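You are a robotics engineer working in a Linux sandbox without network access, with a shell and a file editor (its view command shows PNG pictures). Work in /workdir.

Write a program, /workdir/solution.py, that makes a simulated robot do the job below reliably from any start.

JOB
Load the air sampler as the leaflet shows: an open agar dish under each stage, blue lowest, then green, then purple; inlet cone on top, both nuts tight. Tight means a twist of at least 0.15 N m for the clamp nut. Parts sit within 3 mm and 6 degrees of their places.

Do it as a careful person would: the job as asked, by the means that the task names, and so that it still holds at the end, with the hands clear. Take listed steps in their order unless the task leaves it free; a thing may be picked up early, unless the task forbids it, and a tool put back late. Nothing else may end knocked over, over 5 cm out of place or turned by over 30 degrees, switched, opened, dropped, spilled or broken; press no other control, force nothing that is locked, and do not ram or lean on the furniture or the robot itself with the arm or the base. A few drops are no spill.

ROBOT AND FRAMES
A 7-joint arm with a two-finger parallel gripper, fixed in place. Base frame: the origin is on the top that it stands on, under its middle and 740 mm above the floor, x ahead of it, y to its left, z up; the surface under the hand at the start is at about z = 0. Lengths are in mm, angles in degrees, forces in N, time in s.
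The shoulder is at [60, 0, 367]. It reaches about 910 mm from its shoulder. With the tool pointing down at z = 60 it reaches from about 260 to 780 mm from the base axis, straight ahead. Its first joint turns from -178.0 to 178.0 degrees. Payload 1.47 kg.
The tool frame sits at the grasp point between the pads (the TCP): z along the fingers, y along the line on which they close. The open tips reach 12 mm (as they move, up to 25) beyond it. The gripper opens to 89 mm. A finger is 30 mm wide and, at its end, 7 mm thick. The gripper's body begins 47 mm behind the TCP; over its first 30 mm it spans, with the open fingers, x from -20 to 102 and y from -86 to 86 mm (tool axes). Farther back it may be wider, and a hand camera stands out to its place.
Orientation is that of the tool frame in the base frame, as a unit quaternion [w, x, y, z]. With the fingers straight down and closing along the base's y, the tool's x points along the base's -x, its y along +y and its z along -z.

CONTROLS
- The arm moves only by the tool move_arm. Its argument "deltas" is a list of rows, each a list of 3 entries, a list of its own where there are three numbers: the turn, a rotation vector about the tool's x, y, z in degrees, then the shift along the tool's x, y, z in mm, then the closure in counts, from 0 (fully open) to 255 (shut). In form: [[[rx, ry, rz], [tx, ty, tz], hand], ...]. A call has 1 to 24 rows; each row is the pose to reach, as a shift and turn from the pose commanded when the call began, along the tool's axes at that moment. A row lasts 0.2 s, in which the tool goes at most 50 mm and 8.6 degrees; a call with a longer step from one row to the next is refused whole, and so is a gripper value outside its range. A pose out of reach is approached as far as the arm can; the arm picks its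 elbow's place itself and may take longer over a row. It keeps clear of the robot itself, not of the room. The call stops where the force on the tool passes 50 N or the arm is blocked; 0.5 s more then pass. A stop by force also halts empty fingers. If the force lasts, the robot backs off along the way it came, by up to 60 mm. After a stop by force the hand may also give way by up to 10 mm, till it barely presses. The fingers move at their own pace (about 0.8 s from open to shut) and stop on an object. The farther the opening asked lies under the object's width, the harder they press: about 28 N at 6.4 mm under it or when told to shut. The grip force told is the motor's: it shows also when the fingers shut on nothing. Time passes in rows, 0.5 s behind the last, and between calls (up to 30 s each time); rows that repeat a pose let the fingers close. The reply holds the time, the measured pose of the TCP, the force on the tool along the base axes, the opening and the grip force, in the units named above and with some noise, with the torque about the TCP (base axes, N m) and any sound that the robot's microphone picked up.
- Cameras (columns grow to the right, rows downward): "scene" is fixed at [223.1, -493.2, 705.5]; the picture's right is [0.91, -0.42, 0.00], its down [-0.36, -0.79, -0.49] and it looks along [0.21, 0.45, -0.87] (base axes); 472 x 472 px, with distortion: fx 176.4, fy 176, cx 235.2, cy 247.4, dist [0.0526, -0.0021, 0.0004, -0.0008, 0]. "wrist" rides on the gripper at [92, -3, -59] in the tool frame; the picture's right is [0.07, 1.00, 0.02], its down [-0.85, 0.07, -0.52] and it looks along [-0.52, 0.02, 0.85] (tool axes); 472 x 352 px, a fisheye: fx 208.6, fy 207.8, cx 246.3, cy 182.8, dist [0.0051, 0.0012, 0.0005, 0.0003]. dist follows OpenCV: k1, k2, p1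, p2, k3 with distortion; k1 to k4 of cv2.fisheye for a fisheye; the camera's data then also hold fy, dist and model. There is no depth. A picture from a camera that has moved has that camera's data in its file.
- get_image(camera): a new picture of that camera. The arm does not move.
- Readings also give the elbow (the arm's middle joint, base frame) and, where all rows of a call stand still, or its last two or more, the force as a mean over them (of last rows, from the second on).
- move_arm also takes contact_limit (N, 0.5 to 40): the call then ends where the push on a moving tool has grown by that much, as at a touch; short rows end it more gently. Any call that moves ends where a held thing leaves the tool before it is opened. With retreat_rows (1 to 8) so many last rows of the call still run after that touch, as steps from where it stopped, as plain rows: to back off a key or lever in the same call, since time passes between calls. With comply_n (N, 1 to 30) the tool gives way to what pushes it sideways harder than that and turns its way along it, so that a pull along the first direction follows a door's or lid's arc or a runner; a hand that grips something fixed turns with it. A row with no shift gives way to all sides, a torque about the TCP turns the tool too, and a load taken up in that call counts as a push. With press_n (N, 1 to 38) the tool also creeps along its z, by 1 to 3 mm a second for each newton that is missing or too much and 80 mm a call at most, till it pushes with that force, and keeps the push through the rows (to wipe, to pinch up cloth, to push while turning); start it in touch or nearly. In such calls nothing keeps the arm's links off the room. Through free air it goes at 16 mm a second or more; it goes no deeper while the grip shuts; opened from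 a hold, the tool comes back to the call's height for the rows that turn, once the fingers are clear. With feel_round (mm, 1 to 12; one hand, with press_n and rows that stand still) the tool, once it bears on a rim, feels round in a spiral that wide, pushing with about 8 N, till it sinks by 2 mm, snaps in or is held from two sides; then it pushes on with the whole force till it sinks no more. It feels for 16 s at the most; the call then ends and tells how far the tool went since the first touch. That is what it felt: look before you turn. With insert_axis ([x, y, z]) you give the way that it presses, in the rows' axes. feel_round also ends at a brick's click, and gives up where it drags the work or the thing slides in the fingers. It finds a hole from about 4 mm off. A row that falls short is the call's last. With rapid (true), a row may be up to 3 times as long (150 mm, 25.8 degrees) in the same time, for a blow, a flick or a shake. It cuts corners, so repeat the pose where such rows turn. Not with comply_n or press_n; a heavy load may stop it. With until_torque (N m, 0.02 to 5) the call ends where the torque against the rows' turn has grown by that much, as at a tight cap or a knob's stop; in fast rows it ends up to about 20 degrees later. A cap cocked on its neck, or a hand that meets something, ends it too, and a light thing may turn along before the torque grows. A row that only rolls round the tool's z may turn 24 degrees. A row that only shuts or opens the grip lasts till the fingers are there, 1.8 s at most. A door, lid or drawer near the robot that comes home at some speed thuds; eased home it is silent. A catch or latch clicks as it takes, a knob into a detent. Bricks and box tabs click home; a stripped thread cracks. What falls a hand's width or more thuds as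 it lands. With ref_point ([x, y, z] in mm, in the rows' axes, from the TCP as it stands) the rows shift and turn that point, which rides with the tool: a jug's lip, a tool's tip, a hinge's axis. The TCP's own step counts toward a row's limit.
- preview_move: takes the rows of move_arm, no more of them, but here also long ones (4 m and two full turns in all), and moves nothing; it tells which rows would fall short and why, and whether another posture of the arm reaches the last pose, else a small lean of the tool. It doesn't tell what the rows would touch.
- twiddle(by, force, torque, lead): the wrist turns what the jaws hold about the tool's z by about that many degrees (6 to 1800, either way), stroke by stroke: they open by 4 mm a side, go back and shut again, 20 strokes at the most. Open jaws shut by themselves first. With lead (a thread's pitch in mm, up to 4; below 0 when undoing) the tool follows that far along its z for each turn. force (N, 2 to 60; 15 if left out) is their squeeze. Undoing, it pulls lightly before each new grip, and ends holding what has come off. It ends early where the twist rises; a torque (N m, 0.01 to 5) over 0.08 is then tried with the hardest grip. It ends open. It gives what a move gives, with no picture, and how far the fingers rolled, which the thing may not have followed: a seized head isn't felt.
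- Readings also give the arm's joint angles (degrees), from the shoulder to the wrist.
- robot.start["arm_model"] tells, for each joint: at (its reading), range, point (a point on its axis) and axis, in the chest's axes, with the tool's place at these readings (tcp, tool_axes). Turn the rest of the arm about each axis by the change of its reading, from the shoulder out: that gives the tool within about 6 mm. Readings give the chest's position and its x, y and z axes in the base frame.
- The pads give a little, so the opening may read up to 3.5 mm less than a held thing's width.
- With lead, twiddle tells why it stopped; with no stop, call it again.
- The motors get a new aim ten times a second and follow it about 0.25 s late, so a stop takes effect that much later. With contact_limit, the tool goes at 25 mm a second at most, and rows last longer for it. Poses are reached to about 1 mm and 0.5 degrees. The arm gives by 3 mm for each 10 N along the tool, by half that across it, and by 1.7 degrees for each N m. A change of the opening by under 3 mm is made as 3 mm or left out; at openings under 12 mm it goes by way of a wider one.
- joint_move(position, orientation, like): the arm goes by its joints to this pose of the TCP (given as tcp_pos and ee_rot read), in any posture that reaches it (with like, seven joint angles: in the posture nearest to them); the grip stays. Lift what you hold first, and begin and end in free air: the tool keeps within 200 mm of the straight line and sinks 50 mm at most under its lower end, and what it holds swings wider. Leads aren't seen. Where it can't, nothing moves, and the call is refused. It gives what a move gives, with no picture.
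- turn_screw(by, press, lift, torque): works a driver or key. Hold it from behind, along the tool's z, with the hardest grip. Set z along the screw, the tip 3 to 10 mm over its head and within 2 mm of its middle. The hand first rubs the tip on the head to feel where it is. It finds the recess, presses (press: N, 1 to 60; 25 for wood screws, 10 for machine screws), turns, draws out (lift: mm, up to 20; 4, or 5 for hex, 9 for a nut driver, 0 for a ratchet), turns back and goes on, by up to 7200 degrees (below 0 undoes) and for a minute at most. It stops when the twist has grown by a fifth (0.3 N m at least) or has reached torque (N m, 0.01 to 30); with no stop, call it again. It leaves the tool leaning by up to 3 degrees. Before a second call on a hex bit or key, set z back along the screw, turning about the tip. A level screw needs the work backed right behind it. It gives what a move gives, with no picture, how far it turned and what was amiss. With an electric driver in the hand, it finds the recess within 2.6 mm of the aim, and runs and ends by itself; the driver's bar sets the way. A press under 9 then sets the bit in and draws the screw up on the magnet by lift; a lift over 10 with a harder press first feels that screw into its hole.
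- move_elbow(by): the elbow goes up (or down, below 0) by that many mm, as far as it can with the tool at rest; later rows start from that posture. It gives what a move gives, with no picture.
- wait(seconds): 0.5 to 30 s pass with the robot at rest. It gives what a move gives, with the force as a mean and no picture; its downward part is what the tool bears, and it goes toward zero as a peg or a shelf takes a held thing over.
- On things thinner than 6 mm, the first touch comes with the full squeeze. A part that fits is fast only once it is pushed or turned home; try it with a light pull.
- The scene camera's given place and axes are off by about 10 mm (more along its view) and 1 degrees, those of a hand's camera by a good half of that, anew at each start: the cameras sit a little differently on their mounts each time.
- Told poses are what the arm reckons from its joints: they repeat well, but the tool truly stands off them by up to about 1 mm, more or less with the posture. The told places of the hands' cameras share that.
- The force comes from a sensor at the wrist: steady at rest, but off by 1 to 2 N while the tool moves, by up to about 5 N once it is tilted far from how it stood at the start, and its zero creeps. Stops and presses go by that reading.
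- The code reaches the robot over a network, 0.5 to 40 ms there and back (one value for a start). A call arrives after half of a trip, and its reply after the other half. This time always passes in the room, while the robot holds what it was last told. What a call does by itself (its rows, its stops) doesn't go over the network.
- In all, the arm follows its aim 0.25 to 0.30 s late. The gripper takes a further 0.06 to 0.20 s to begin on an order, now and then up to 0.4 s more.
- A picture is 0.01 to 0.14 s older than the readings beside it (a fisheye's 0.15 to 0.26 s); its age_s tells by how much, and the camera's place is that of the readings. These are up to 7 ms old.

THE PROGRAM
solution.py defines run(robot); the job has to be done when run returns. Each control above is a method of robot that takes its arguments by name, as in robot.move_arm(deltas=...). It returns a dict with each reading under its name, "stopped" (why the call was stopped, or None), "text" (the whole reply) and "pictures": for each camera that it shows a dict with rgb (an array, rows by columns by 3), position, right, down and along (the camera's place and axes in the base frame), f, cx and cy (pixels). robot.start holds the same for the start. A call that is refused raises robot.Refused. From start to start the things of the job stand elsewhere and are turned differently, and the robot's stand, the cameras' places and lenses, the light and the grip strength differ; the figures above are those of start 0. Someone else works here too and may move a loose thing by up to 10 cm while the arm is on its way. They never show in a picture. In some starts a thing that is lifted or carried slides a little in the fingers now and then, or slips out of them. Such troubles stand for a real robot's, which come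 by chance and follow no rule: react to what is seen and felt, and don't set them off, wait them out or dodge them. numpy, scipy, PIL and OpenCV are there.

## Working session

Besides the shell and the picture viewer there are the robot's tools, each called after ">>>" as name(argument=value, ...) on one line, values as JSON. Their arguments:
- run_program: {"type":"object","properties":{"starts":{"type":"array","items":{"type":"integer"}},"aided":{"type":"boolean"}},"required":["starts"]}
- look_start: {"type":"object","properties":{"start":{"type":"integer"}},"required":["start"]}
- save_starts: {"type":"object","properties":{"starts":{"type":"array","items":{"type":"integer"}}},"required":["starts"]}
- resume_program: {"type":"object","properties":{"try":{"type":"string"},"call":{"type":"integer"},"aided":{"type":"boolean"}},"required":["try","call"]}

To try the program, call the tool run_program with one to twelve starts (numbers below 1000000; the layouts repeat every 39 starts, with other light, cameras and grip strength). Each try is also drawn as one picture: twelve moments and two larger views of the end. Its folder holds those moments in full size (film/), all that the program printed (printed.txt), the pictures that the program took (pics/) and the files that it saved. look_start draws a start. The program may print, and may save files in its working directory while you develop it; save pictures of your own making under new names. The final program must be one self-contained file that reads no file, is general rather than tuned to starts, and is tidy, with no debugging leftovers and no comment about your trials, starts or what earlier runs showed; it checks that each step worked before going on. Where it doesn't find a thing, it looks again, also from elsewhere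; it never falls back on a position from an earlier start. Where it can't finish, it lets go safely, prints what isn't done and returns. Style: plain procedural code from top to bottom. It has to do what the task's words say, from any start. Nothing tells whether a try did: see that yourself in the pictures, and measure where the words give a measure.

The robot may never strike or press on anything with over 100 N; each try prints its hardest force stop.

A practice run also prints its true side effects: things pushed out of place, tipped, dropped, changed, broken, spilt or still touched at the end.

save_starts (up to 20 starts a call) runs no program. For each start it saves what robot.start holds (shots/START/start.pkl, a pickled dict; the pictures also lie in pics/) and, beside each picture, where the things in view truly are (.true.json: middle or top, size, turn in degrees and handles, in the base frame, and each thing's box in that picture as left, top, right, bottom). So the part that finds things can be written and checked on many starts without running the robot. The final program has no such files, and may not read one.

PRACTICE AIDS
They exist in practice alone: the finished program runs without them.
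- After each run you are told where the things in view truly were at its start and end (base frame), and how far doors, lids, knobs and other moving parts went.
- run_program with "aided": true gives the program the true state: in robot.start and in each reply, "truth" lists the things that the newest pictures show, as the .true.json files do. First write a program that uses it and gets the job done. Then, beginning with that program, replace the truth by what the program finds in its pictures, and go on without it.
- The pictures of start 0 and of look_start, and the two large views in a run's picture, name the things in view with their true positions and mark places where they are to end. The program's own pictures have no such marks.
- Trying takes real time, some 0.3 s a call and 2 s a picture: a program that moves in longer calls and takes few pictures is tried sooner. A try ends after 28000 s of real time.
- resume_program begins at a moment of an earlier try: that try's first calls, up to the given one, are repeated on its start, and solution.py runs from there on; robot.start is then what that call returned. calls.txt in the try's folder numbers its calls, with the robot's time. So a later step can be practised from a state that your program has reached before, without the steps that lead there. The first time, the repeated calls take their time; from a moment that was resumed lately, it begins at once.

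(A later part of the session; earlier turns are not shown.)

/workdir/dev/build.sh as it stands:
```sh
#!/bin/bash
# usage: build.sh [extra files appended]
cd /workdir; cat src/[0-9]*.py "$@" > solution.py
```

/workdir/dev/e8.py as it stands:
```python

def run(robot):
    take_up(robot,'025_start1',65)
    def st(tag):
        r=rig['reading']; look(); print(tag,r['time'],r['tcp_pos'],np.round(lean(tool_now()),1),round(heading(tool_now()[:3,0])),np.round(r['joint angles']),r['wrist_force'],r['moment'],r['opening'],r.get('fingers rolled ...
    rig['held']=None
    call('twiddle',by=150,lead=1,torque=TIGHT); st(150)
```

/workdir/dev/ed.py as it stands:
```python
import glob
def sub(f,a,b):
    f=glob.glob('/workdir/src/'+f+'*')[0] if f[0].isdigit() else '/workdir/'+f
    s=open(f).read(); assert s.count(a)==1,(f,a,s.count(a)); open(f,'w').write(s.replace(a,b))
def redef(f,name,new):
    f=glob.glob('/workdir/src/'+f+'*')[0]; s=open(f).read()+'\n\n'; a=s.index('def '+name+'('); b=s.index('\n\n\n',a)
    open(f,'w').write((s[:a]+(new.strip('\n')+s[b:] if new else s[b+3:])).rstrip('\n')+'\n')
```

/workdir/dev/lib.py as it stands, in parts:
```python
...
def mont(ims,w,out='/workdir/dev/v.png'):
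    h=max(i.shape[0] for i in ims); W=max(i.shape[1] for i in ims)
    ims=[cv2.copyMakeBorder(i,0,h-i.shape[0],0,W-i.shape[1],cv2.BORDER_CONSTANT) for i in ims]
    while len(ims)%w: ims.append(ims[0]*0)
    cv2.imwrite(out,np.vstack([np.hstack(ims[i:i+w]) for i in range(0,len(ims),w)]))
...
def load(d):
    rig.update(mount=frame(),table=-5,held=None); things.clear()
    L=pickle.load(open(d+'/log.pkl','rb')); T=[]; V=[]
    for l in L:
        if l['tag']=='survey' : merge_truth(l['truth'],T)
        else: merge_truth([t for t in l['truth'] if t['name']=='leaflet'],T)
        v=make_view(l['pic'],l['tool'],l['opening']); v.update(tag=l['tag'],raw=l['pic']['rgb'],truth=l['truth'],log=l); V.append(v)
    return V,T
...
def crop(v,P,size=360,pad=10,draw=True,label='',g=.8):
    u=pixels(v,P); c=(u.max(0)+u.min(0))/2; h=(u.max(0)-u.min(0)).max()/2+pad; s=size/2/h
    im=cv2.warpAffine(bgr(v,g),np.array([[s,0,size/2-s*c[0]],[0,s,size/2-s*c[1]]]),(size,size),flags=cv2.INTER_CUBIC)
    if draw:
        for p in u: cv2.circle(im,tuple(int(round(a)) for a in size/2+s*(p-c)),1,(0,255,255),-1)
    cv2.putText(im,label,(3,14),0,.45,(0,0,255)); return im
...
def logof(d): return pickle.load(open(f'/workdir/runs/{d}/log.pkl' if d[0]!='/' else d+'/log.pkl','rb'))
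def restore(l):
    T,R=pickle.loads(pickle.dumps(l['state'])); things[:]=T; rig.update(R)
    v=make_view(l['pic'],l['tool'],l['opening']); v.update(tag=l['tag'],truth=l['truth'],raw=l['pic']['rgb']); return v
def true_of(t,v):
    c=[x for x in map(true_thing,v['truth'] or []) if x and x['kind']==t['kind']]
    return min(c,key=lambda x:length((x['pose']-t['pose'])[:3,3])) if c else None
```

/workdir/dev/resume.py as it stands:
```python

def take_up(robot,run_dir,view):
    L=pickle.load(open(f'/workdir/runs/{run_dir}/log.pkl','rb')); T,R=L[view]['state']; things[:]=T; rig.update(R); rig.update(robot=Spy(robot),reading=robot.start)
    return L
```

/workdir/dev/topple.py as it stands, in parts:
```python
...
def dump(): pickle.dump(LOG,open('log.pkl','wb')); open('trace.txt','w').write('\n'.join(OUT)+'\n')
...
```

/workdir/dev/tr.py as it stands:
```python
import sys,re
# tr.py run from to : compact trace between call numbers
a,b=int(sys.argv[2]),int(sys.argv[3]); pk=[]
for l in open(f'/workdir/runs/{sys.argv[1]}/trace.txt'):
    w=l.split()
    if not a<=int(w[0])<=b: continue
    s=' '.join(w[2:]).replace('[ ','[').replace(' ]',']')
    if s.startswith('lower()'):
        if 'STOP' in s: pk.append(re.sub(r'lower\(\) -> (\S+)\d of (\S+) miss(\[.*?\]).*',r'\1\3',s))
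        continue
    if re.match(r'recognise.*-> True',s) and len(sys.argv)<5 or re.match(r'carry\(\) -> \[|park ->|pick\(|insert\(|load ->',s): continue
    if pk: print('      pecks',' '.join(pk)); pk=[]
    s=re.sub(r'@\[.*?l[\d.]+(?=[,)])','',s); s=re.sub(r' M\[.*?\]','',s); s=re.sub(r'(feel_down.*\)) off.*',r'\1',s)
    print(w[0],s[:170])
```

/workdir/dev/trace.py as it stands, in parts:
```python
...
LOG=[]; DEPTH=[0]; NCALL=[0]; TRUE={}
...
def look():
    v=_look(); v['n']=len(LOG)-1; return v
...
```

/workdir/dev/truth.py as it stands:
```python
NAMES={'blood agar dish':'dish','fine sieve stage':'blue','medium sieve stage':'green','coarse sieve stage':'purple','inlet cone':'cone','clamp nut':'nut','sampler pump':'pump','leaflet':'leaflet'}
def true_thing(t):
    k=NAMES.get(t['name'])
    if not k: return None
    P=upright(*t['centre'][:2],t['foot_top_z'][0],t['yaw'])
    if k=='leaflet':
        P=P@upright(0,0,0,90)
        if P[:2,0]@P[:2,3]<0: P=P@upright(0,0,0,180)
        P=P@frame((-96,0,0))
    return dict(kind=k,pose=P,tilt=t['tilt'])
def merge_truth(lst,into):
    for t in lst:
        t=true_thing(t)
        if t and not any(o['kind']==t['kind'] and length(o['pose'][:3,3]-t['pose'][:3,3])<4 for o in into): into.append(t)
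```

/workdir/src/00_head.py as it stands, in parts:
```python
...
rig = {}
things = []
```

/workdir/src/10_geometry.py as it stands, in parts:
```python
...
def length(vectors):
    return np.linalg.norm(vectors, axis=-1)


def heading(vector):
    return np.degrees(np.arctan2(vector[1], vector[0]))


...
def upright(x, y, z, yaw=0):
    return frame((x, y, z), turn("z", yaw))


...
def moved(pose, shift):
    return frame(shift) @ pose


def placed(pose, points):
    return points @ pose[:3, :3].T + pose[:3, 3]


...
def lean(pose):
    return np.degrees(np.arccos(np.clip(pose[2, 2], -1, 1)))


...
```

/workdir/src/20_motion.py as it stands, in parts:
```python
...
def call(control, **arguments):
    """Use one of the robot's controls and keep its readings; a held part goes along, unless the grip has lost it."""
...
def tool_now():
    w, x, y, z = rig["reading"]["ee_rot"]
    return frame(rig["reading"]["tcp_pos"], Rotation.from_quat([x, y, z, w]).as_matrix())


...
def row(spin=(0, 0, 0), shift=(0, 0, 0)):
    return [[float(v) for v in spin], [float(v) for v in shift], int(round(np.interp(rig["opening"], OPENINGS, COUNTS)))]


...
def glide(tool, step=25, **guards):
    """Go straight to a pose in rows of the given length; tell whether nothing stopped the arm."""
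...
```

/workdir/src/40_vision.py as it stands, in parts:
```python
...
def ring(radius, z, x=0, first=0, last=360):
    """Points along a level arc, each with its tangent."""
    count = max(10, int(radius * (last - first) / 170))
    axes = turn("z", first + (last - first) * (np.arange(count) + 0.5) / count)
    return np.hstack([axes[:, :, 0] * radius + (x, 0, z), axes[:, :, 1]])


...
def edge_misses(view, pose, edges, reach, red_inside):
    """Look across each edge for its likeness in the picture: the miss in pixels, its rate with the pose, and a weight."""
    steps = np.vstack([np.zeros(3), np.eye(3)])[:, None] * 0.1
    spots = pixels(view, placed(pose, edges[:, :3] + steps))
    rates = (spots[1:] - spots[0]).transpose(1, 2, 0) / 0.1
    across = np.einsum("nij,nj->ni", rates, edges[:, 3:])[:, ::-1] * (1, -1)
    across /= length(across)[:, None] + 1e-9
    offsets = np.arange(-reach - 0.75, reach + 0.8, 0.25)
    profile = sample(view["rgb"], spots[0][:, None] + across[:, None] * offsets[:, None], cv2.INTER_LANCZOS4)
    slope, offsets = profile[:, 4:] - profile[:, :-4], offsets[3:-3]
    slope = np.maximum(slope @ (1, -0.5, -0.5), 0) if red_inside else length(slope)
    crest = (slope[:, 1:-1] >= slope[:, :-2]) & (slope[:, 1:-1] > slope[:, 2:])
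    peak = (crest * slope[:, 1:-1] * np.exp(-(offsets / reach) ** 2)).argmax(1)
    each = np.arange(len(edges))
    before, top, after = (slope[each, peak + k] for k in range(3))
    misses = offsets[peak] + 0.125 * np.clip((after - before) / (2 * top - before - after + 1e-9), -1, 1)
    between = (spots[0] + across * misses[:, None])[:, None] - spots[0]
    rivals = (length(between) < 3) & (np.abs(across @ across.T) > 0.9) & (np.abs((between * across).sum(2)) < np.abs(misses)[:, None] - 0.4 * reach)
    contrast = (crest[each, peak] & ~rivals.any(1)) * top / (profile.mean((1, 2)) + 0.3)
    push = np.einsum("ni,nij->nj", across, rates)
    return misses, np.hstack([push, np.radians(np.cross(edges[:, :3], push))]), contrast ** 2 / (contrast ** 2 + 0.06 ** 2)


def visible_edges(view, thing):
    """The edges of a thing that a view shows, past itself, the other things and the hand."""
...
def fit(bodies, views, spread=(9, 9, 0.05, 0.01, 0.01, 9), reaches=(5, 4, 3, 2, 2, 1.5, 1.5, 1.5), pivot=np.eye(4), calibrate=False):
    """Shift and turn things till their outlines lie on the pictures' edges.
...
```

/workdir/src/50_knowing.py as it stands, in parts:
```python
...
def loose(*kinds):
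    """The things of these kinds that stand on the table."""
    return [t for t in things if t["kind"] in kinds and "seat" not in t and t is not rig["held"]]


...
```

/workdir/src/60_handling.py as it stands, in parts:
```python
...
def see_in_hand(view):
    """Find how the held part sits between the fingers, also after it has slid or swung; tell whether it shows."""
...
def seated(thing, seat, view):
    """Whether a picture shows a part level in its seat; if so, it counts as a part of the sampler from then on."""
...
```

>>> resume_program(try="025_start1", call=339, aided=true)

```text
start 1: the program ran to its end; ended at 489 s after 3 calls; force stops 0; side effects: none; picture: runs/030_start1/film.png
truly, at the start (base frame, mm): blood agar dish middle [300.0, 347.0, -1.0], turned 119.0 degrees; fine sieve stage middle [394.0, -23.0, 5.0], turned -62.0 degrees; blood agar dish middle [85.0, 550.0, -1.0], turned 132.0 degrees; medium sieve stage middle [191.0, -289.0, 5.0], turned -118.0 degrees; blood agar dish middle [238.0, 423.0, -1.0], turned 70.0 degrees; coarse sieve stage middle [174.0, -5.0, 5.0], turned -59.0 degrees; inlet cone middle [373.0, -223.0, 18.0], turned -71.0 degrees; clamp nut middle [231.0, 548.0, 1.0], turned -67.0 degrees; clamp nut middle [331.0, 535.0, 1.0], turned -22.0 degrees; sampler pump middle [306.0, 169.0, 71.0], turned -73.0 degrees; leaflet middle [504.0, 211.0, 125.0], turned -73.0 degrees
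truly, at the end (base frame, mm): fine sieve stage middle [306.0, 170.0, 67.0], turned 107.0 degrees; medium sieve stage middle [307.0, 169.0, 91.0], turned 107.0 degrees; coarse sieve stage middle [306.0, 170.0, 115.0], turned 107.0 degrees; inlet cone middle [306.0, 169.0, 152.0], turned -73.0 degrees; clamp nut middle [231.0, 548.0, 1.0], turned -67.0 degrees; clamp nut middle [249.0, 196.0, 49.0], turned 6.0 degrees; sampler pump middle [306.0, 169.0, 71.0], turned -73.0 degrees; leaflet middle [504.0, 211.0, 125.0], turned -73.0 degrees
150 488.2 [285.8, 213.4, 183.7] 178.7 -68 [ 18. -17.  28. 159.  11.  37. 104.] [0.9, 0.4, -0.2] [-0.07, 0.14, 0.0] 40.7 150.0 2 None [([249.0, 196.0, 49.0], 6.0, 180)]
```

```bash
cd /workdir && sed -i "s/    call('twiddle',by=150.*/    set_jaws(36); st('open'); call('twiddle',by=150,lead=1,torque=TIGHT); st(150)/" dev/e8.py
dev/build.sh dev/truth.py dev/trace.py dev/resume.py dev/e8.py
```

```text
(no output)
```

>>> resume_program(try="025_start1", call=339, aided=true)

```text
start 1: the program ran to its end; ended at 492 s after 6 calls; force stops 0; side effects: none; picture: runs/031_start1/film.png
truly, at the start (base frame, mm): blood agar dish middle [300.0, 347.0, -1.0], turned 119.0 degrees; fine sieve stage middle [394.0, -23.0, 5.0], turned -62.0 degrees; blood agar dish middle [85.0, 550.0, -1.0], turned 132.0 degrees; medium sieve stage middle [191.0, -289.0, 5.0], turned -118.0 degrees; blood agar dish middle [238.0, 423.0, -1.0], turned 70.0 degrees; coarse sieve stage middle [174.0, -5.0, 5.0], turned -59.0 degrees; inlet cone middle [373.0, -223.0, 18.0], turned -71.0 degrees; clamp nut middle [231.0, 548.0, 1.0], turned -67.0 degrees; clamp nut middle [331.0, 535.0, 1.0], turned -22.0 degrees;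 sampler pump middle [306.0, 169.0, 71.0], turned -73.0 degrees; leaflet middle [504.0, 211.0, 125.0], turned -73.0 degrees
truly, at the end (base frame, mm): fine sieve stage middle [306.0, 170.0, 67.0], turned 107.0 degrees; medium sieve stage middle [307.0, 169.0, 91.0], turned 107.0 degrees; coarse sieve stage middle [306.0, 170.0, 115.0], turned 107.0 degrees; inlet cone middle [306.0, 169.0, 152.0], turned -73.0 degrees; clamp nut middle [231.0, 548.0, 1.0], turned -67.0 degrees; clamp nut middle [291.0, 217.0, 151.0], turned -153.0 degrees; sampler pump middle [306.0, 169.0, 71.0], turned -73.0 degrees; leaflet middle [504.0, 211.0, 125.0], turned -73.0 degrees
open 481.7 [290.8, 217.9, 176.6] 178.8 82 [ 45. -12.  -1. 158.  -2.  35. -36.] [1.0, 0.5, -0.2] [-0.08, 0.16, 0.0] 36.1 None None None [([291.0, 217.0, 151.0], -3.0, 0)]
150 490.9 [290.9, 218.0, 175.9] 178.6 -68 [ 18. -14.  28. 158.   9.  35. 105.] [1.0, 0.5, -0.2] [-0.07, 0.16, 0.0] 40.7 150.0 2 None [([291.0, 217.0, 151.0], -153.0, 0)]
```

```bash
cd /workdir && grep "see_in_hand" runs/025_start1/trace.txt | cut -c1-110 | head -24; cat > dev/e8.py <<'E'

def run(robot):
    take_up(robot,'025_start1',65)
    def st(tag):
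        look(); r=rig['reading']; print(tag,r['time'],r['tcp_pos'],np.round(lean(tool_now()),1),round(heading(tool_now()[:3,0])),np.round(r['joint angles']),r['wrist_force'],r['opening'],[(t['centre'],t['yaw'],t['tilt']) for t in LOG[-1]['truth'] if 'nut' in t['name'] and t['centre'][2]>20])
    rig['held']=None
    def roll(by):
        n=abs(by)//20
        call('move_arm',deltas=[row((0,0,by*k/n),(0,0,max(by,0)*k/n/360)) for k in range(1,n+1)])
    roll(-120); st('back')
    for by in (40,40,40,40,60,60):
        roll(by); T=tool_now(); glide(moved(T,(0,0,2)),1); st(by); glide(T,1)
E
dev/build.sh dev/truth.py dev/trace.py dev/resume.py dev/e8.py
```

```text
  69  108.7   see_in_hand(view17) -> True [ 0.1  0.3 28.1] swing[-0.2  0.2] like0.86 ERR[-0.8  0.3  0.8] yaw0.
  74  114.1     see_in_hand(view18) -> True [ 0.1  0.3 28.2] swing[-0.6  0.2] like0.83 ERR[0.3 0.4 0.2] yaw0.0
 102  150.6   see_in_hand(view23) -> True [-0.6  0.3 26.9] swing[ 0.3 -0.1] like0.77 ERR[-1.1  0.4  0.3] yaw0.
 107  158.8     see_in_hand(view24) -> True [-0.4  0.3 27. ] swing[0.2 0. ] like0.78 ERR[ 0.4  0.3 -0.3] yaw-0
 141  210.4   see_in_hand(view29) -> True [ 0.1  0.3 28.4] swing[-0.4 -0.2] like0.89 ERR[-1.1  0.2  0.8] yaw-0
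 146  215.8     see_in_hand(view30) -> True [ 0.1  0.2 28.8] swing[-0.6 -0.1] like0.83 ERR[-0.6 -0.3 -0.2] yaw
 173  249.7   see_in_hand(view35) -> True [ 0.2  0.2 26. ] swing[ 0.5 -0. ] like0.75 ERR[0.7 0.8 0.4] yaw0.4 t
 178  257.1     see_in_hand(view36) -> True [ 0.2  0.5 26.4] swing[ 0.5 -0. ] like0.74 ERR[ 0.1  0.  -0.5] yaw
 209  303.9   see_in_hand(view41) -> True [ 0.9  0.1 28.8] swing[-0.7  0.2] like0.88 ERR[-0.7 -0.   0.2] yaw0.
 214  309.4     see_in_hand(view42) -> True [ 0.9  0.  28.8] swing[-0.6  0.2] like0.78 ERR[-0.2  0.1  0. ] yaw
 240  341.6   see_in_hand(view47) -> True [ 7.1  0.2 29.2] swing[-32.2  -0.6] like0.67 ERR[-0.8  0.8  1.2] yaw
 244  345.5     see_in_hand(view48) -> True [ 7.6  0.2 29.6] swing[-32.6  -0.4] like0.66 ERR[-0.8  1.3  1.7] y
 263  371.0   see_in_hand(view51) -> True [-0.6  0.3 26.1] swing[0.3 0.2] like0.78 ERR[-0.9  0.7  0.5] yaw0.5 
 268  377.9     see_in_hand(view52) -> True [-0.6  0.1 26.8] swing[0.2 0.3] like0.68 ERR[-0.4 -0.2  0.2] yaw-0
 299  425.3   see_in_hand(view57) -> True [-0.1 -0.  53.2] swing[ 0.2 -0.1] like0.76 ERR[-0.2  0.2  1.5] yaw0.
 304  430.9     see_in_hand(view58) -> True [-0.1  0.7 53.4] swing[-0.  -0.3] like0.73 ERR[-0.5  0.5  0.8] yaw
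 330  467.7   see_in_hand(view63) -> True [ 0.3  0.2 32.4] swing[0.1 0.3] like0.60 ERR[-0.9  0.6  1.2] yaw0.0 
 334  472.4     see_in_hand(view64) -> True [ 0.5  0.3 32.8] swing[-1.   0.2] like0.58 ERR[-0.3  0.9  0.8] yaw
 393  570.2   see_in_hand(view79) -> True [ 0.1  0.1 33.1] swing[ 0.1 -0. ] like0.60 ERR[-1.5  0.5  0.5] yaw0.
 397  574.7     see_in_hand(view80) -> True [ 0.6  0.2 33. ] swing[-1.9  0. ] like0.57 ERR[-0.4  0.4  1.3] yaw
```

>>> resume_program(try="025_start1", call=339, aided=true)

```text
start 1: the program ran to its end; ended at 507 s after 33 calls; force stops 0; side effects: sampler nut1 is still touched; picture: runs/032_start1/film.png
truly, at the start (base frame, mm): blood agar dish middle [300.0, 347.0, -1.0], turned 119.0 degrees; fine sieve stage middle [394.0, -23.0, 5.0], turned -62.0 degrees; blood agar dish middle [85.0, 550.0, -1.0], turned 132.0 degrees; medium sieve stage middle [191.0, -289.0, 5.0], turned -118.0 degrees; blood agar dish middle [238.0, 423.0, -1.0], turned 70.0 degrees; coarse sieve stage middle [174.0, -5.0, 5.0], turned -59.0 degrees; inlet cone middle [373.0, -223.0, 18.0], turned -71.0 degrees; clamp nut middle [231.0, 548.0, 1.0], turned -67.0 degrees; clamp nut middle [331.0, 535.0, 1.0], turned -22.0 degrees; sampler pump middle [306.0, 169.0, 71.0], turned -73.0 degrees; leaflet middle [504.0, 211.0, 125.0], turned -73.0 degrees
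truly, at the end (base frame, mm): fine sieve stage middle [305.0, 171.0, 67.0], turned 107.0 degrees; medium sieve stage middle [306.0, 170.0, 91.0], turned 107.0 degrees; coarse sieve stage middle [306.0, 171.0, 115.0], turned 107.0 degrees; inlet cone middle [306.0, 170.0, 152.0], turned -73.0 degrees; clamp nut middle [231.0, 548.0, 1.0], turned -67.0 degrees; clamp nut middle [291.0, 218.0, 150.0], turned 80.0 degrees; sampler pump middle [306.0, 170.0, 71.0], turned -73.0 degrees; leaflet middle [504.0, 211.0, 125.0], turned -73.0 degrees
back 483.2 [290.9, 218.2, 176.9] 179.0 -158 [  59.  -13.  -16.  158.   -8.   35. -153.] [0.4, 3.4, -1.1] 24.9 [([291.0, 217.0, 151.0], 0.0, 0)]
40 486.3 [290.9, 218.1, 176.9] 178.9 162 [  53.  -13.  -10.  158.   -5.   35. -114.] [2.7, 2.3, -5.7] 24.9 [([291.0, 217.0, 151.0], -40.0, 0)]
40 490.2 [290.0, 217.7, 176.9] 178.8 122 [ 48. -12.  -4. 158.  -3.  35. -76.] [2.9, 3.5, -11.0] 24.9 [([290.0, 217.0, 151.0], -80.0, 0)]
40 494.1 [289.6, 217.4, 177.2] 178.8 82 [ 42. -13.   2. 158.  -1.  35. -37.] [2.2, 2.7, -12.6] 24.9 [([290.0, 217.0, 151.0], -120.0, 0)]
40 498.0 [290.8, 217.6, 179.8] 178.7 42 [ 36. -13.   8. 158.   1.  36.   1.] [-1.2, 0.9, -13.7] 24.9 [([291.0, 217.0, 152.0], -161.0, 0)]
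60 502.3 [291.2, 218.5, 180.0] 178.8 -18 [ 31. -13.  13. 158.   4.  36.  59.] [1.6, 2.8, -12.4] 24.9 [([292.0, 217.0, 151.0], 140.0, 0)]
60 506.4 [290.6, 218.9, 180.7] 178.8 -78 [ 23. -14.  22. 158.   8.  36. 116.] [1.0, 1.3, -13.6] 24.9 [([291.0, 218.0, 151.0], 80.0, 0)]
```

```bash
cd /workdir/dev && python3 tr.py 025_start5 285 520 | cut -c1-330 | head -60
```

```text
286 see_in_hand(view58) -> True [-0.3 0.3 26.6] swing[-0. -0.3] like0.87 ERR[-0.7 0.1 0.7] yaw-0.0 tilt1
291 see_in_hand(view59) -> True [-0.3 0.3 26.8] swing[-0.2 -0.2] like0.84 ERR[-0.2 0.1 0.] yaw0.0 tilt0
291 pump_in_place(view59) -> True off[0.47, -1.6, 0.05] like0.64 ERR[1. -1.3 -0.6] yaw0.6 tilt0
      pecks 0.6[-0.2 0.5]
296 feel_down() -> True (4, -3, 2.0, 5)
298 seated(dish, [-0. 0. 106.] y-45.0 l0.0, view60) -> True off[0.1 0.5 1. 0.1 0.2 -0.] like0.83 ERR[-0.4 -0.4 -0.6] yaw-0.0 tilt0
298 insert -> True
303 seated(dish, [-0. 0. 106.] y-45.0 l0.0, view61) -> True off[-0.1 -2.4 0.2 1. 0.4 0.] like0.87 ERR[-0.4 2.6 -0.6] yaw-0.0 tilt0
303 load(purple, 0, 149, 110)
303 grasps(purple) -> [51]
317 grip(purple) -> True op59.8 F[0.1, 0.3, -0.8] g27.2
317 pick -> way cost220 lean145 direct=False
319 see_in_hand(view64) -> True [8.1 0.2 28.9] swing[-32.8 -0.] like0.52 ERR[0.4 -0.6 1.3] yaw0.3 tilt0
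319 park()
323 see_in_hand(view65) -> True [8.8 0.2 28.1] swing[-32.8 0.2] like0.52 ERR[1.4 -0.1 1.5] yaw-0.0 tilt0
      pecks 1.1[0.6 0.1]
327 grasps(purple) -> [22]
340 grip(purple) -> True op59.8 F[0.2, 0.2, -0.5] g27.5
340 pick -> way cost36 lean180 direct=True
342 see_in_hand(view68) -> True [0.2 0.2 25.1] swing[-0.3 -0.6] like0.68 ERR[0.4 -0.5 0.3] yaw0.2 tilt0
343 ! joint_move stopped: the held thing left the tool; the commanded pose is now the measured one [347.2, 120.7, 116.8] op 51.7 g 0.1
345 carry() -> None
345 insert -> False
358 measure_pump() -> True pump@[460.7 16.5 -6.5] y42.6 l0.0 ERR[-0.3 -0.5 -0.5] yaw0.6 tilt0 mount[1.67, -1.52, 8.94, 0.18, 0.05, -0.55] table-6.5
358 find_again(purple)
371 see_how_it_lies(purple, [3]) -> 0.77 [332.6 117.5 -6.4] y12.2 l0.0 ERR[-0.4 -0.5 -0.4] yaw0.2 tilt0
371 find_again -> None
371 grasps(purple) -> [22]
384 grip(purple) -> True op59.8 F[0.0, 0.0, -0.4] g27.4
384 pick -> way cost39 lean180 direct=True
386 see_in_hand(view79) -> True [0.1 0.2 25.6] swing[0.1 -0.1] like0.69 ERR[-0.3 -0.6 1.4] yaw-0.3 tilt1
391 see_in_hand(view80) -> True [0.1 0.2 25.7] swing[0.1 -0.2] like0.66 ERR[-0.4 -0.5 0.7] yaw0.5 tilt0
391 pump_in_place(view80) -> True off[-0.28, 0.12, 0.06] like0.82 ERR[-0.6 -0.6 -0.4] yaw0.6 tilt0
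396 feel_down() -> True (39, 20, 21.5, 5)
      pecks 9.6[0.1 0.9] 9.8[0.5 0.6] 9.5[-0.2 0.4] 9.5[-0.1 0.4] 9.4[0.4 0.1] 9.7[0.2 -0.] 9.4[0.4 0.2] 9.6[-0.4 0.] 9.8[0.1 0.1] 9.5[-0. 0.6]
431 feel_down() -> False (10, -3, 4, 10)
434 see_in_hand(view81) -> True [-0.1 0. 25.2] swing[0.4 -0.2] like0.66 ERR[-0.7 -0.6 0.8] yaw0.0 tilt0
434 pump_in_place(view81) -> True off[-0.4, 0.12, 0.01] like0.83 ERR[-0.7 -0.6 -0.4] yaw0.6 tilt0
438 feel_down() -> True (39, 20, 21.5, 8)
      pecks 10.1[0.6 -0.2] 10.2[-0.4 -0.9] 10.3[1.2 -0.4] 10.0[0.2 -0.4] 9.9[0.1 0.5] 10.2[0.3 -0.3] 10.1[0. -1.] 10.0[0.1 0.1] 10.1[0.7 -0.3] 10.0[0.4 -0.7] 10.0[0.7 0.2] 10.0[0.8 -0.] 10.0[0.5 -0.3] 9.9[-0.2 0.4] 10.2[0.7 0.1] 10.1[0.6 0.1]
488 feel_down() -> False (10, -3, 4, 16)
491 see_in_hand(view82) -> True [-0.2 0.2 25.6] swing[0.4 -0.1] like0.67 ERR[-0.5 -0.2 0.1] yaw-0.3 tilt0
491 pump_in_place(view82) -> True off[-0.26, 0.14, 0.07] like0.82 ERR[-0.6 -0.5 -0.4] yaw0.6 tilt0
495 feel_down() -> True (39, 20, 21.5, 12)
```

```bash
cd /workdir/dev && python3 - <<'E'
from lib import *
L=logof('025_start2')
ims=[]
for i in (31,32,33,34,35,36):
    v=restore(L[i]); print(i,[(t['name'][:6],t['centre'],t['tilt']) for t in v['truth'] if t['centre'][2]>30 and t['name']!='leaflet'],loose('pump')[0]['pose'][:3,3], rig['mount'][:3,3])
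v=restore(L[32]); t=max((t for t in things if 'seat' in t),key=lambda t:t['seat'][2,3])
ims.append(crop(v,placed(t['pose'],visible_edges(v,t)[:,:3]),500,draw=False))
ims.append(crop(v,placed(t['pose'],visible_edges(v,t)[:,:3]),500))
fit([t], [v], (2, 2, 0.5, 2, 2, 3), (7, 5, 4, 3, 2, 2, 1.5, 1.5)); print(t['pose'][:3,3])
ims.append(crop(v,placed(t['pose'],visible_edges(v,t)[:,:3]),500))
mont(ims,3)
E
```

```text
31 [('blood ', [321.0, -302.0, 56.0], 0), ('fine s', [320.0, -301.0, 65.0], 0), ('blood ', [320.0, -301.0, 80.0], 0), ('sample', [320.0, -302.0, 70.0], 0)] [ 319.62 -302.45   -8.45] [ -2.42   3.45 -12.02]
32 [('blood ', [321.0, -302.0, 56.0], 0), ('fine s', [320.0, -301.0, 65.0], 0), ('blood ', [320.0, -301.0, 80.0], 0), ('sample', [320.0, -302.0, 70.0], 0)] [ 319.62 -302.45   -8.45] [ -2.42   3.45 -12.02]
33 [('blood ', [321.0, -302.0, 56.0], 0), ('fine s', [320.0, -301.0, 65.0], 0), ('blood ', [320.0, -301.0, 80.0], 0), ('sample', [320.0, -302.0, 70.0], 0)] [ 319.62 -302.45   -8.45] [ -2.42   3.45 -12.02]
34 [('blood ', [321.0, -302.0, 56.0], 0), ('fine s', [320.0, -301.0, 65.0], 0), ('blood ', [320.0, -301.0, 80.0], 0), ('sample', [320.0, -302.0, 70.0], 0)] [ 319.62 -302.45   -8.45] [ -2.42   3.45 -12.02]
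35 [('blood ', [321.0, -302.0, 56.0], 0), ('fine s', [320.0, -301.0, 65.0], 0), ('blood ', [320.0, -301.0, 80.0], 0), ('sample', [320.0, -302.0, 70.0], 0)] [ 319.62 -302.45   -8.45] [ -2.42   3.45 -12.02]
36 [('blood ', [321.0, -302.0, 56.0], 0), ('fine s', [320.0, -301.0, 65.0], 0), ('blood ', [320.0, -301.0, 80.0], 0), ('sample', [320.0, -302.0, 70.0], 0)] [ 319.62 -302.45   -8.45] [ -2.42   3.45 -12.02]
[ 321.3  -305.66   73.05]
```

View /workdir/dev/v.png

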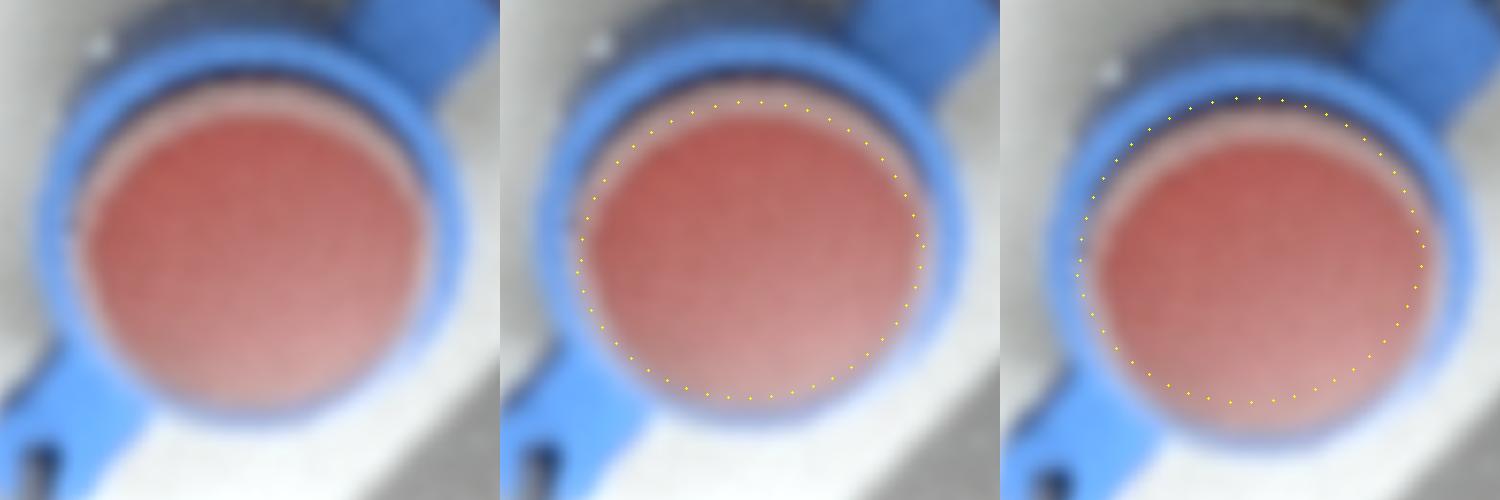

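```bash
cd /workdir/dev && sed -n '/ 291 /,/ 303 /p' ../runs/025_start5/trace.txt | cut -c1-200 | head; python3 - <<'E'
from lib import *
L=logof('025_start5')
ims=[]
for i in range(52,len(L)):
    v=restore(L[i])
    if 'insert' in v['tag'] or 'release' in v['tag']: print(i,v['tag'],[(t['name'][:3],*map(int,t['centre']),t['tilt']) for t in v['truth'] if 30<t['centre'][2]<125 and t['name']!='leaflet'])
for i in (59,60,61,70):
    v=restore(L[i]); t=dict(kind='dish',pose=loose('pump')[0]['pose']@upright(0,0,106))
    ims.append(crop(v,placed(t['pose'],ring(25,13)[:,:3]),450,pad=25))
mont(ims,4)
E
```

```text
 291  412.8     see_in_hand(view59) -> True [-0.3  0.3 26.8] swing[-0.2 -0.2] like0.84 ERR[-0.2  0.1  0. ] yaw0.0 tilt0
 291  412.8     pump_in_place(view59) -> True off[0.47, -1.6, 0.05] like0.64 ERR[ 1.  -1.3 -0.6] yaw0.6 tilt0
 292  416.8       lower() -> 10.87 of 11 miss[-0.2  0.5] F[0.2, 0.2, 0.1] M[-0.04, 0.05, 0.02] g16.3
 293  417.9       lower() -> 6.97 of 6.6 miss[-0.6  0.5] F[0.3, 0.3, 0.5] M[-0.06, 0.06, 0.02] g16.2
 294  418.7       lower() -> 6.17 of 6.3 miss[ 0.4 -0.8] F[0.2, 0.0, 0.1] M[-0.01, 0.05, 0.02] g16.1
 295  419.4       lower() -> 5.87 of 6 miss[0.6 0.4] F[0.2, 0.1, 0.2] M[-0.02, 0.05, 0.01] g16.3
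 296  422.0       lower() -> 0.67 of -3 miss[-0.2  0.5] F[0.5, 0.1, 0.3] M[-0.02, 0.07, 0.02] g16.4 STOP
 296  422.0     feel_down() -> True (4, -3, 2.0, 5) off[-0.23, -0.53] [-0.21, 0.53]
 298  423.0     seated(dish@[460.3  17.1 100. ] y-2.5 l0.1, [ -0.   0. 106.] y-45.0 l0.0, view60) -> True off[ 0.1  0.5  1.   0.1  0.2 -0. ] like0.83 ERR[-0.4 -0.4 -0.6] yaw-0.0 tilt0
 298  423.0   insert -> True 
53 load insert [('blo', 461, 17, 58, 0), ('fin', 461, 17, 68, 0), ('blo', 461, 17, 82, 0), ('sam', 461, 17, 72, 0)]
54 load insert [('blo', 461, 17, 58, 0), ('fin', 461, 17, 68, 0), ('blo', 461, 17, 82, 0), ('med', 461, 17, 92, 0), ('sam', 461, 17, 72, 0)]
55 load release [('blo', 461, 17, 58, 0), ('fin', 461, 17, 68, 0), ('blo', 461, 17, 82, 0), ('med', 461, 17, 92, 0), ('sam', 461, 17, 72, 0)]
59 load insert [('blo', 461, 17, 58, 0), ('fin', 461, 17, 68, 0), ('blo', 461, 17, 82, 0), ('med', 461, 17, 92, 0), ('sam', 461, 17, 72, 0)]
60 load insert [('blo', 461, 17, 58, 0), ('fin', 461, 17, 68, 0), ('blo', 461, 17, 82, 0), ('med', 461, 17, 92, 0), ('blo', 461, 17, 107, 0), ('sam', 461, 17, 72, 0)]
61 load release [('blo', 461, 17, 58, 0), ('fin', 461, 17, 68, 0), ('blo', 461, 17, 82, 0), ('med', 461, 16, 92, 0), ('blo', 461, 14, 106, 0), ('sam', 461, 17, 72, 0)]
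80 load insert [('blo', 461, 17, 58, 0), ('fin', 461, 17, 68, 0), ('blo', 461, 17, 82, 0), ('med', 461, 16, 92, 0), ('blo', 461, 14, 106, 0), ('sam', 461, 17, 72, 0)]
81 load insert [('blo', 461, 17, 58, 0), ('fin', 461, 17, 68, 0), ('blo', 461, 17, 82, 0), ('med', 461, 16, 92, 0), ('blo', 461, 14, 106, 0), ('sam', 461, 17, 72, 0)]
82 load insert [('blo', 461, 17, 58, 0), ('fin', 461, 17, 68, 0), ('blo', 461, 17, 82, 0), ('med', 461, 16, 92, 0), ('blo', 461, 15, 106, 0), ('sam', 461, 17, 72, 0)]
95 load insert [('blo', 461, 17, 58, 0), ('fin', 461, 17, 68, 0), ('blo', 461, 17, 82, 0), ('med', 461, 16, 92, 0), ('blo', 461, 15, 106, 0), ('sam', 461, 17, 72, 0)]
96 load insert [('blo', 461, 17, 58, 0), ('fin', 461, 17, 68, 0), ('blo', 461, 17, 82, 0), ('med', 461, 16, 92, 0), ('blo', 461, 15, 106, 0), ('sam', 461, 17, 72, 0)]
97 load insert [('blo', 461, 17, 58, 0), ('fin', 461, 17, 68, 0), ('blo', 461, 17, 82, 0), ('med', 461, 16, 92, 0), ('blo', 461, 15, 106, 0), ('sam', 461, 17, 72, 0)]
110 load insert [('blo', 461, 17, 58, 0), ('fin', 461, 17, 68, 0), ('blo', 461, 17, 82, 0), ('med', 461, 16, 92, 0), ('blo', 462, 15, 106, 0), ('sam', 461, 17, 72, 0)]
111 load insert [('blo', 461, 17, 58, 0), ('fin', 461, 17, 68, 0), ('blo', 461, 17, 82, 0), ('med', 461, 16, 92, 0), ('blo', 462, 16, 106, 0), ('sam', 461, 17, 72, 0)]
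112 load insert [('blo', 461, 17, 58, 0), ('fin', 461, 17, 68, 0), ('blo', 461, 17, 82, 0), ('med', 461, 16, 92, 0), ('blo', 461, 16, 106, 0), ('coa', 461, 16, 116, 0), ('sam', 461, 17, 72, 0)]
113 load release [('blo', 461, 17, 58, 0), ('fin', 461, 17, 68, 0), ('blo', 461, 17, 82, 0), ('med', 461, 16, 92, 0), ('blo', 461, 16, 106, 0), ('coa', 461, 16, 116, 0), ('sam', 461, 17, 72, 0)]
117 load insert [('blo', 461, 17, 58, 0), ('fin', 461, 17, 68, 0), ('blo', 461, 17, 82, 0), ('med', 461, 16, 92, 0), ('blo', 461, 16, 106, 0), ('coa', 461, 16, 116, 0), ('sam', 461, 17, 72, 0)]
118 load insert [('blo', 461, 17, 58, 0), ('fin', 461, 17, 68, 0), ('blo', 461, 17, 82, 0), ('med', 461, 16, 92, 0), ('blo', 461, 16, 106, 0), ('coa', 461, 16, 116, 0), ('sam', 461, 17, 72, 0)]
119 load release [('blo', 461, 17, 58, 0), ('fin', 461, 17, 68, 0), ('blo', 461, 17, 82, 0), ('med', 461, 16, 92, 0), ('blo', 461, 16, 106, 0), ('coa', 461, 16, 116, 0), ('sam', 461, 17, 72, 0)]
123 load insert [('blo', 461, 17, 58, 0), ('fin', 461, 17, 68, 0), ('blo', 461, 17, 82, 0), ('med', 461, 16, 92, 0), ('blo', 461, 16, 106, 0), ('coa', 461, 16, 116, 0), ('sam', 461, 17, 72, 0)]
124 load insert [('blo', 461, 17, 58, 0), ('fin', 461, 17, 68, 0), ('blo', 461, 17, 82, 0), ('med', 461, 16, 92, 0), ('blo', 461, 16, 106, 0), ('coa', 461, 16, 116, 0), ('sam', 461, 17, 72, 0)]
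125 load release [('blo', 461, 17, 58, 0), ('fin', 461, 17, 68, 0), ('blo', 461, 17, 82, 0), ('med', 461, 16, 92, 0), ('blo', 461, 16, 106, 0), ('coa', 461, 17, 116, 0), ('sam', 461, 17, 72, 0)]
129 load insert [('blo', 461, 17, 58, 0), ('fin', 461, 17, 68, 0), ('blo', 461, 17, 82, 0), ('med', 461, 16, 92, 0), ('blo', 461, 16, 106, 0), ('coa', 461, 17, 116, 0), ('sam', 461, 17, 72, 0)]
130 load insert [('blo', 461, 17, 58, 0), ('fin', 461, 17, 68, 0), ('blo', 461, 17, 82, 0), ('med', 461, 16, 92, 0), ('blo', 461, 16, 106, 0), ('coa', 461, 17, 116, 0), ('sam', 461, 17, 72, 0)]
131 load insert [('blo', 461, 17, 58, 0), ('fin', 461, 17, 68, 0), ('blo', 461, 17, 82, 0), ('med', 461, 16, 92, 0), ('blo', 461, 16, 106, 0), ('coa', 461, 17, 116, 0), ('sam', 461, 17, 72, 0)]
132 load release [('blo', 461, 17, 58, 0), ('fin', 461, 17, 68, 0), ('blo', 461, 17, 82, 0), ('med', 460, 16, 92, 0), ('blo', 461, 16, 106, 0), ('coa', 461, 17, 116, 0), ('sam', 461, 17, 72, 0)]
```

View /workdir/dev/v.png

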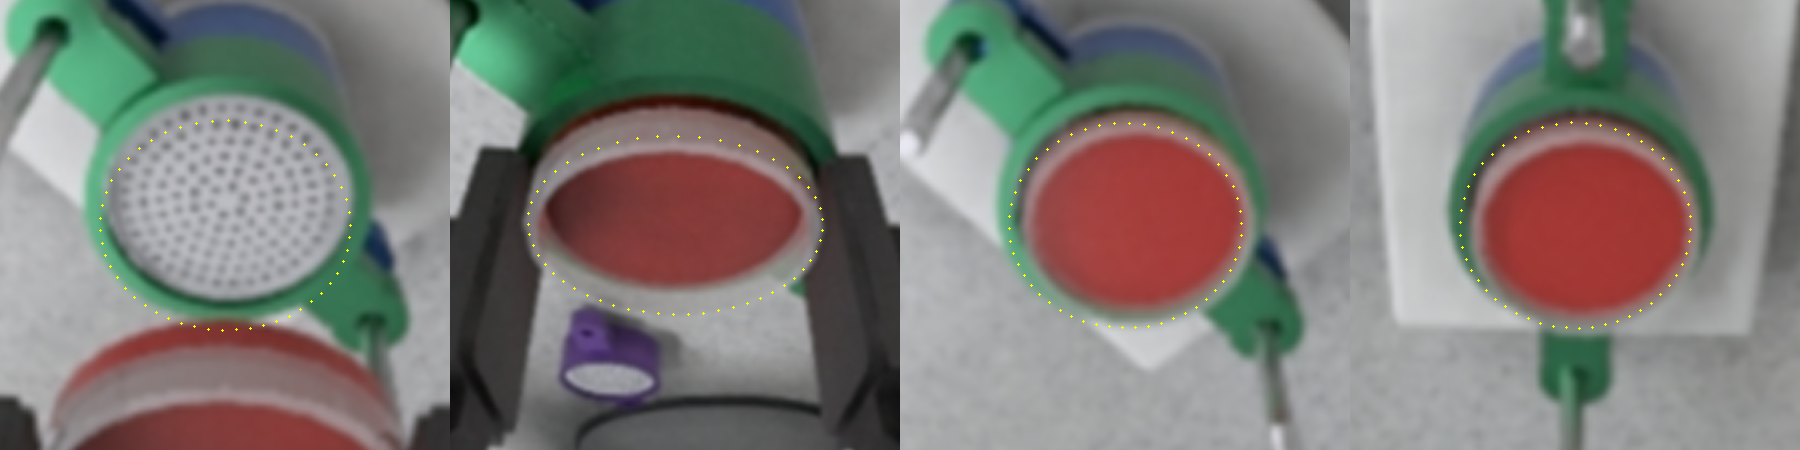

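```bash
cd /workdir/dev && cat > q1.py <<'E'
from lib import *
D=[]
for d in sorted(glob.glob('/workdir/runs/01[4-8]*')+glob.glob('/workdir/runs/025*')):
    if not os.path.exists(d+'/log.pkl'): continue
    L=logof(d)
    for i,l in enumerate(L):
        if l['tag'].endswith('release') and 'state' in l:
            S=[t for t in l['state'][0] if 'seat' in t]
            if not S: continue
            t=max(S,key=lambda t:t['seat'][2,3])
            D.append((d.split('/')[-1],i,t['kind'],L[i-1],l))
pickle.dump(D,open('rel.pkl','wb'))
E
python3 q1.py; cat > q2.py <<'E'
from lib import *
D=pickle.load(open('rel.pkl','rb')); R=[]
for n,i,k,a,b in D:
    if k!='dish': continue
    things[:]=b['state'][0]; t=max((t for t in things if 'seat' in t),key=lambda t:t['seat'][2,3])
    p,q=true_of(t,a),true_of(t,b); P=true_of(dict(kind='pump',pose=t['pose']),b)
    if p and q and P: R.append((n,i,b['tool'][:3,:3].T@(q['pose']-p['pose'])[:3,3],b['tool'][:3,:2].T@(q['pose']-P['pose'])[:3,3],a['opening']))
print(len(R),np.bincount(np.round([length(r[2][:2]) for r in R]).astype(int)),np.bincount(np.round([length(r[3]) for r in R]).astype(int)))
for r in sorted(R,key=lambda r:-length(r[2][:2]))[:12]: print(*r)
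E
python3 q2.py
```

```text
138 [109  28   0   1] [16 93 24  3  2]
025_start5 61 [ 0.13  3.   -0.02] [-0.31  2.37] 50.0
017_start18 46 [ 0.92 -1.07 -0.  ] [ 1.38 -0.24] 49.6
025_start35 50 [-0.22 -1.39 -1.01] [-1.01 -0.32] 48.8
015_start6 20 [ 0.01  1.   -0.  ] [-0.46  1.  ] 48.4
025_start37 46 [-0.15 -0.99 -0.  ] [-0.05  0.14] 49.2
015_start12 34 [-0.49 -0.87  0.  ] [ 1.6  -1.07] 48.3
017_start15 36 [ 0.78 -0.62  0.  ] [ 0.85 -0.77] 48.3
017_start15 48 [ 0.83 -0.56  0.  ] [2.3 1.1] 49.3
018_start29 44 [-0.14 -0.99 -0.  ] [ 0.24 -0.66] 50.0
018_start34 58 [ 0.8 -0.6 -0. ] [1.18 0.54] 48.4
025_start4 32 [-0.41 -0.91  0.  ] [-1.08 -0.94] 48.3
015_start16 34 [ 0.09  1.   -0.  ] [ 1.15 -0.42] 49.6
```

```bash
cd /workdir/dev && cat > q3.py <<'E'
from lib import *
if not os.path.exists('dish.pkl'):
    D=[]
    for d in sorted(glob.glob('/workdir/runs/01[4-8]*')+glob.glob('/workdir/runs/025*')):
        if not os.path.exists(d+'/log.pkl'): continue
        L=logof(d); c=0
        for i,l in enumerate(L):
            if 'state' not in l: continue
            T,R=l['state']; S=[t for t in T if 'seat' in t]
            if l['tag'].endswith('release') and S and max(S,key=lambda t:t['seat'][2,3])['kind']=='dish': D.append((d.split('/')[-1],i,'rel',l))
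            elif R['held'] and R['held']['kind']=='dish' and l['tag'].endswith('insert') and c<10:
                c+=1; D.append((d.split('/')[-1],i,'over' if R['held']['pose'][2,3]>150 else 'in',l))
    pickle.dump(D,open('dish.pkl','wb'))
D=pickle.load(open('dish.pkl','rb')); R={'rel':[],'over':[],'in':[]}
_lk=likeness; LAST=[0]
def likeness(t,v):
    r=_lk(t,v); LAST[0]=(r,t['pose']); return r
for n,i,k,l in D:
    if k not in sys.argv[1:]: continue
    v=restore(l); t=rig['held'] or max((t for t in things if 'seat' in t),key=lambda t:t['seat'][2,3]); T=true_of(t,v)
    if not T or length((T['pose']-t['pose'])[:3,3])>15: continue
    if k=='over': ok=see_in_hand(v); lk,P=_lk(t,v),t['pose']
    else:
        z=min((58,82,106),key=lambda z:abs(z+rig['table']-t['pose'][2,3]))
        ok=seated(t,upright(0,0,z),*([[v]] if 'views' in seated.__code__.co_varnames else [v])); lk,P=LAST[0]
    R[k].append((n,i,ok,round(lk,2),(P-T['pose'])[:3,3],round(lean(P),1)))
for k,r in R.items():
    if not r: continue
    e=np.array([x[4] for x in r]); print(k,len(r),'fails',sum(not x[2] for x in r),'xy',np.percentile(length(e[:,:2]),[50,90,100]),'z',np.percentile(e[:,2],[0,10,50,90,100]),'lean',np.percentile([x[5] for x in r],[50,90,100]),'like',np.percentile([x[3] for x in r],[0,5,50]))
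    for x in sorted(r,key=lambda x:-length(x[4]))[:4]: print('   ',*x)
E
python3 q3.py rel in over; python3 - <<'E'
from ed import *
sub('40','''    slope, offsets = profile[:, 4:] - profile[:, :-4], offsets[3:-3]
    slope = np.maximum(slope @ (1, -0.5, -0.5), 0) if red_inside else length(slope)
''','''    redness, offsets = np.maximum(profile @ (1, -0.5, -0.5), 0), offsets[3:-3]
    slope = np.maximum(redness[:, 4:] - redness[:, :-4], 0) if red_inside else length(profile[:, 4:] - profile[:, :-4])
''')
E
python3 q3.py rel in over
```

```text
Traceback (most recent call last):
  File "/workdir/dev/q3.py", line 25, in <module>
    ok=seated(t,upright(0,0,z),*([[v]] if 'views' in seated.__code__.co_varnames else [v])); lk,P=LAST[0]
                                                                                             ^^^^
TypeError: cannot unpack non-iterable int object
Traceback (most recent call last):
  File "/workdir/dev/q3.py", line 25, in <module>
    ok=seated(t,upright(0,0,z),*([[v]] if 'views' in seated.__code__.co_varnames else [v])); lk,P=LAST[0]
                                                                                             ^^^^
TypeError: cannot unpack non-iterable int object
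```

```bash
cd /workdir/dev && sed -i 's/^for n,i,k,l in D:/import lib; lib.likeness=likeness\nfor n,i,k,l in D:/' q3.py && cp ../src/40_vision.py /tmp/40_new.py && python3 - <<'E'
from ed import *
sub('40','''    redness, offsets = np.maximum(profile @ (1, -0.5, -0.5), 0), offsets[3:-3]
''','''    redness, offsets = profile @ (1, -0.5, -0.5), offsets[3:-3]
''')
E
python3 q3.py rel in over; cp /tmp/40_new.py ../src/40_vision.py; echo NEW; python3 q3.py rel in over
```

```text
rel 138 fails 1 xy [0.81 1.43 5.05] z [-0.99 -0.55 -0.01  0.46  1.5 ] lean [1.3 2.3 3.2] like [0.62 0.82 0.87]
    025_start2 32 False 0.62 [ 1.01 -4.95  0.02] 1.6
    017_start15 48 True 0.88 [-2.75  0.06 -0.39] 2.5
    018_start29 44 True 0.78 [-1.29 -1.38  0.87] 2.9
    017_start18 46 True 0.87 [-1.26 -1.55  0.34] 0.8
over 163 fails 0 xy [0.71 1.26 1.63] z [-0.94 -0.33  0.39  1.27  2.75] lean [0.3 0.8 5.5] like [0.49 0.57 0.83]
    025_start2 30 True 0.58 [-0.45 -1.39  2.55] 0.4
    015_start12 20 True 0.71 [0.32 0.46 2.75] 2.9
    015_start14 30 True 0.62 [ 1.23 -0.6   2.  ] 0.8
    025_start2 45 True 0.62 [-0.56 -1.35  1.86] 0.4
in 156 fails 0 xy [0.76 1.5  2.39] z [-1.88 -0.62  0.32  1.08  2.28] lean [0.6  0.95 1.4 ] like [0.5  0.56 0.77]
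    025_start2 31 True 0.62 [-0.39 -2.21  2.28] 0.9
    017_start7 19 True 0.8 [-0.15 -2.38 -1.5 ] 0.8
    017_start19 43 True 0.56 [ 0.66 -1.16  2.28] 0.2
    017_start19 31 True 0.56 [ 0.57 -0.99  2.08] 0.5
NEW
rel 138 fails 0 xy [0.76 1.43 2.74] z [-0.99 -0.57 -0.03  0.49  1.51] lean [1.1 2.1 3.2] like [0.76 0.82 0.87]
    017_start15 48 True 0.88 [-2.74  0.03 -0.39] 2.4
    017_start18 46 True 0.87 [-1.25 -1.62  0.33] 0.8
    018_start21 20 True 0.88 [ 1.87 -0.21  0.07] 1.5
    017_start19 32 True 0.83 [ 0.8  -1.02  1.35] 0.5
over 163 fails 0 xy [0.7  1.27 1.77] z [-0.96 -0.37  0.45  1.39  2.91] lean [0.3 1.  5.5] like [0.49 0.57 0.82]
    025_start2 30 True 0.57 [-0.41 -1.72  2.91] 0.9
    025_start2 44 True 0.59 [-0.85 -1.21  2.6 ] 1.1
    015_start12 20 True 0.71 [0.36 0.42 2.79] 2.8
    025_start2 43 True 0.57 [-0.13 -1.46  2.21] 1.1
in 156 fails 0 xy [0.77 1.51 2.45] z [-1.88 -0.64  0.31  0.98  2.28] lean [0.6 1.  1.4] like [0.49 0.55 0.77]
    025_start2 31 True 0.61 [-0.45 -2.41  2.12] 1.3
    017_start7 19 True 0.8 [-0.15 -2.38 -1.5 ] 0.8
    017_start19 43 True 0.56 [ 0.63 -1.16  2.28] 0.1
    014_start0 19 True 0.82 [-0.87 -1.01 -1.88] 0.3
```

```bash
cd /workdir/dev && cat > q4.py <<'E'
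from lib import *
ims=[]
for n,i in (('025_start2',29),('025_start2',30),('025_start2',44),('015_start12',20),('015_start14',30)):
    v=restore(logof(n)[i]); t=rig['held']; T=true_of(t,v); print(n,i,rig['in hand'][:3,3],(t['pose']-T['pose'])[:3,3],T['tilt'],likeness(t,v))
    a=crop(v,placed(t['pose'],visible_edges(v,t)[:,:3]),380)
    see_in_hand(v); print('   ',rig['in hand'][:3,3],(t['pose']-T['pose'])[:3,3],lean(t['pose']),likeness(t,v))
    ims.append(np.vstack([a,crop(v,placed(t['pose'],visible_edges(v,t)[:,:3]),380)]))
mont(ims,5)
E
python3 q4.py
```

```text
025_start2 29 [-0.07  0.   28.52] [-0.84 -1.39 -0.62] 0 0.8662077579114122
    [ 0.07  0.02 28.03] [-0.71 -1.34 -0.13] 0.835651276142161 0.8720235783435589
025_start2 30 [ 0.07  0.02 28.03] [-0.43  0.56  0.27] 1 0.47957904685090025
    [ 2.3   0.18 25.36] [-0.41 -1.72  2.91] 0.8523268547137036 0.5729930843102345
025_start2 44 [-0.26  0.22 28.73] [-1.36  1.2  -0.12] 0 0.5416084552152755
    [ 2.14  0.12 25.96] [-0.85 -1.21  2.6 ] 1.147515523572624 0.5863294847618253
015_start12 20 [-0.09  0.05 27.87] [ 2.15 -0.93  3.33] 3 0.5130342154467413
    [-2.33  0.13 28.44] [0.36 0.42 2.79] 2.81159847573173 0.7125243029038163
015_start14 30 [-0.34  0.1  28.96] [-0.35  0.73 -0.15] 0 0.6318721893253254
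    [ 1.68  0.1  26.88] [ 1.2  -0.57  1.91] 0.6166132659686117 0.6330598827396543
```

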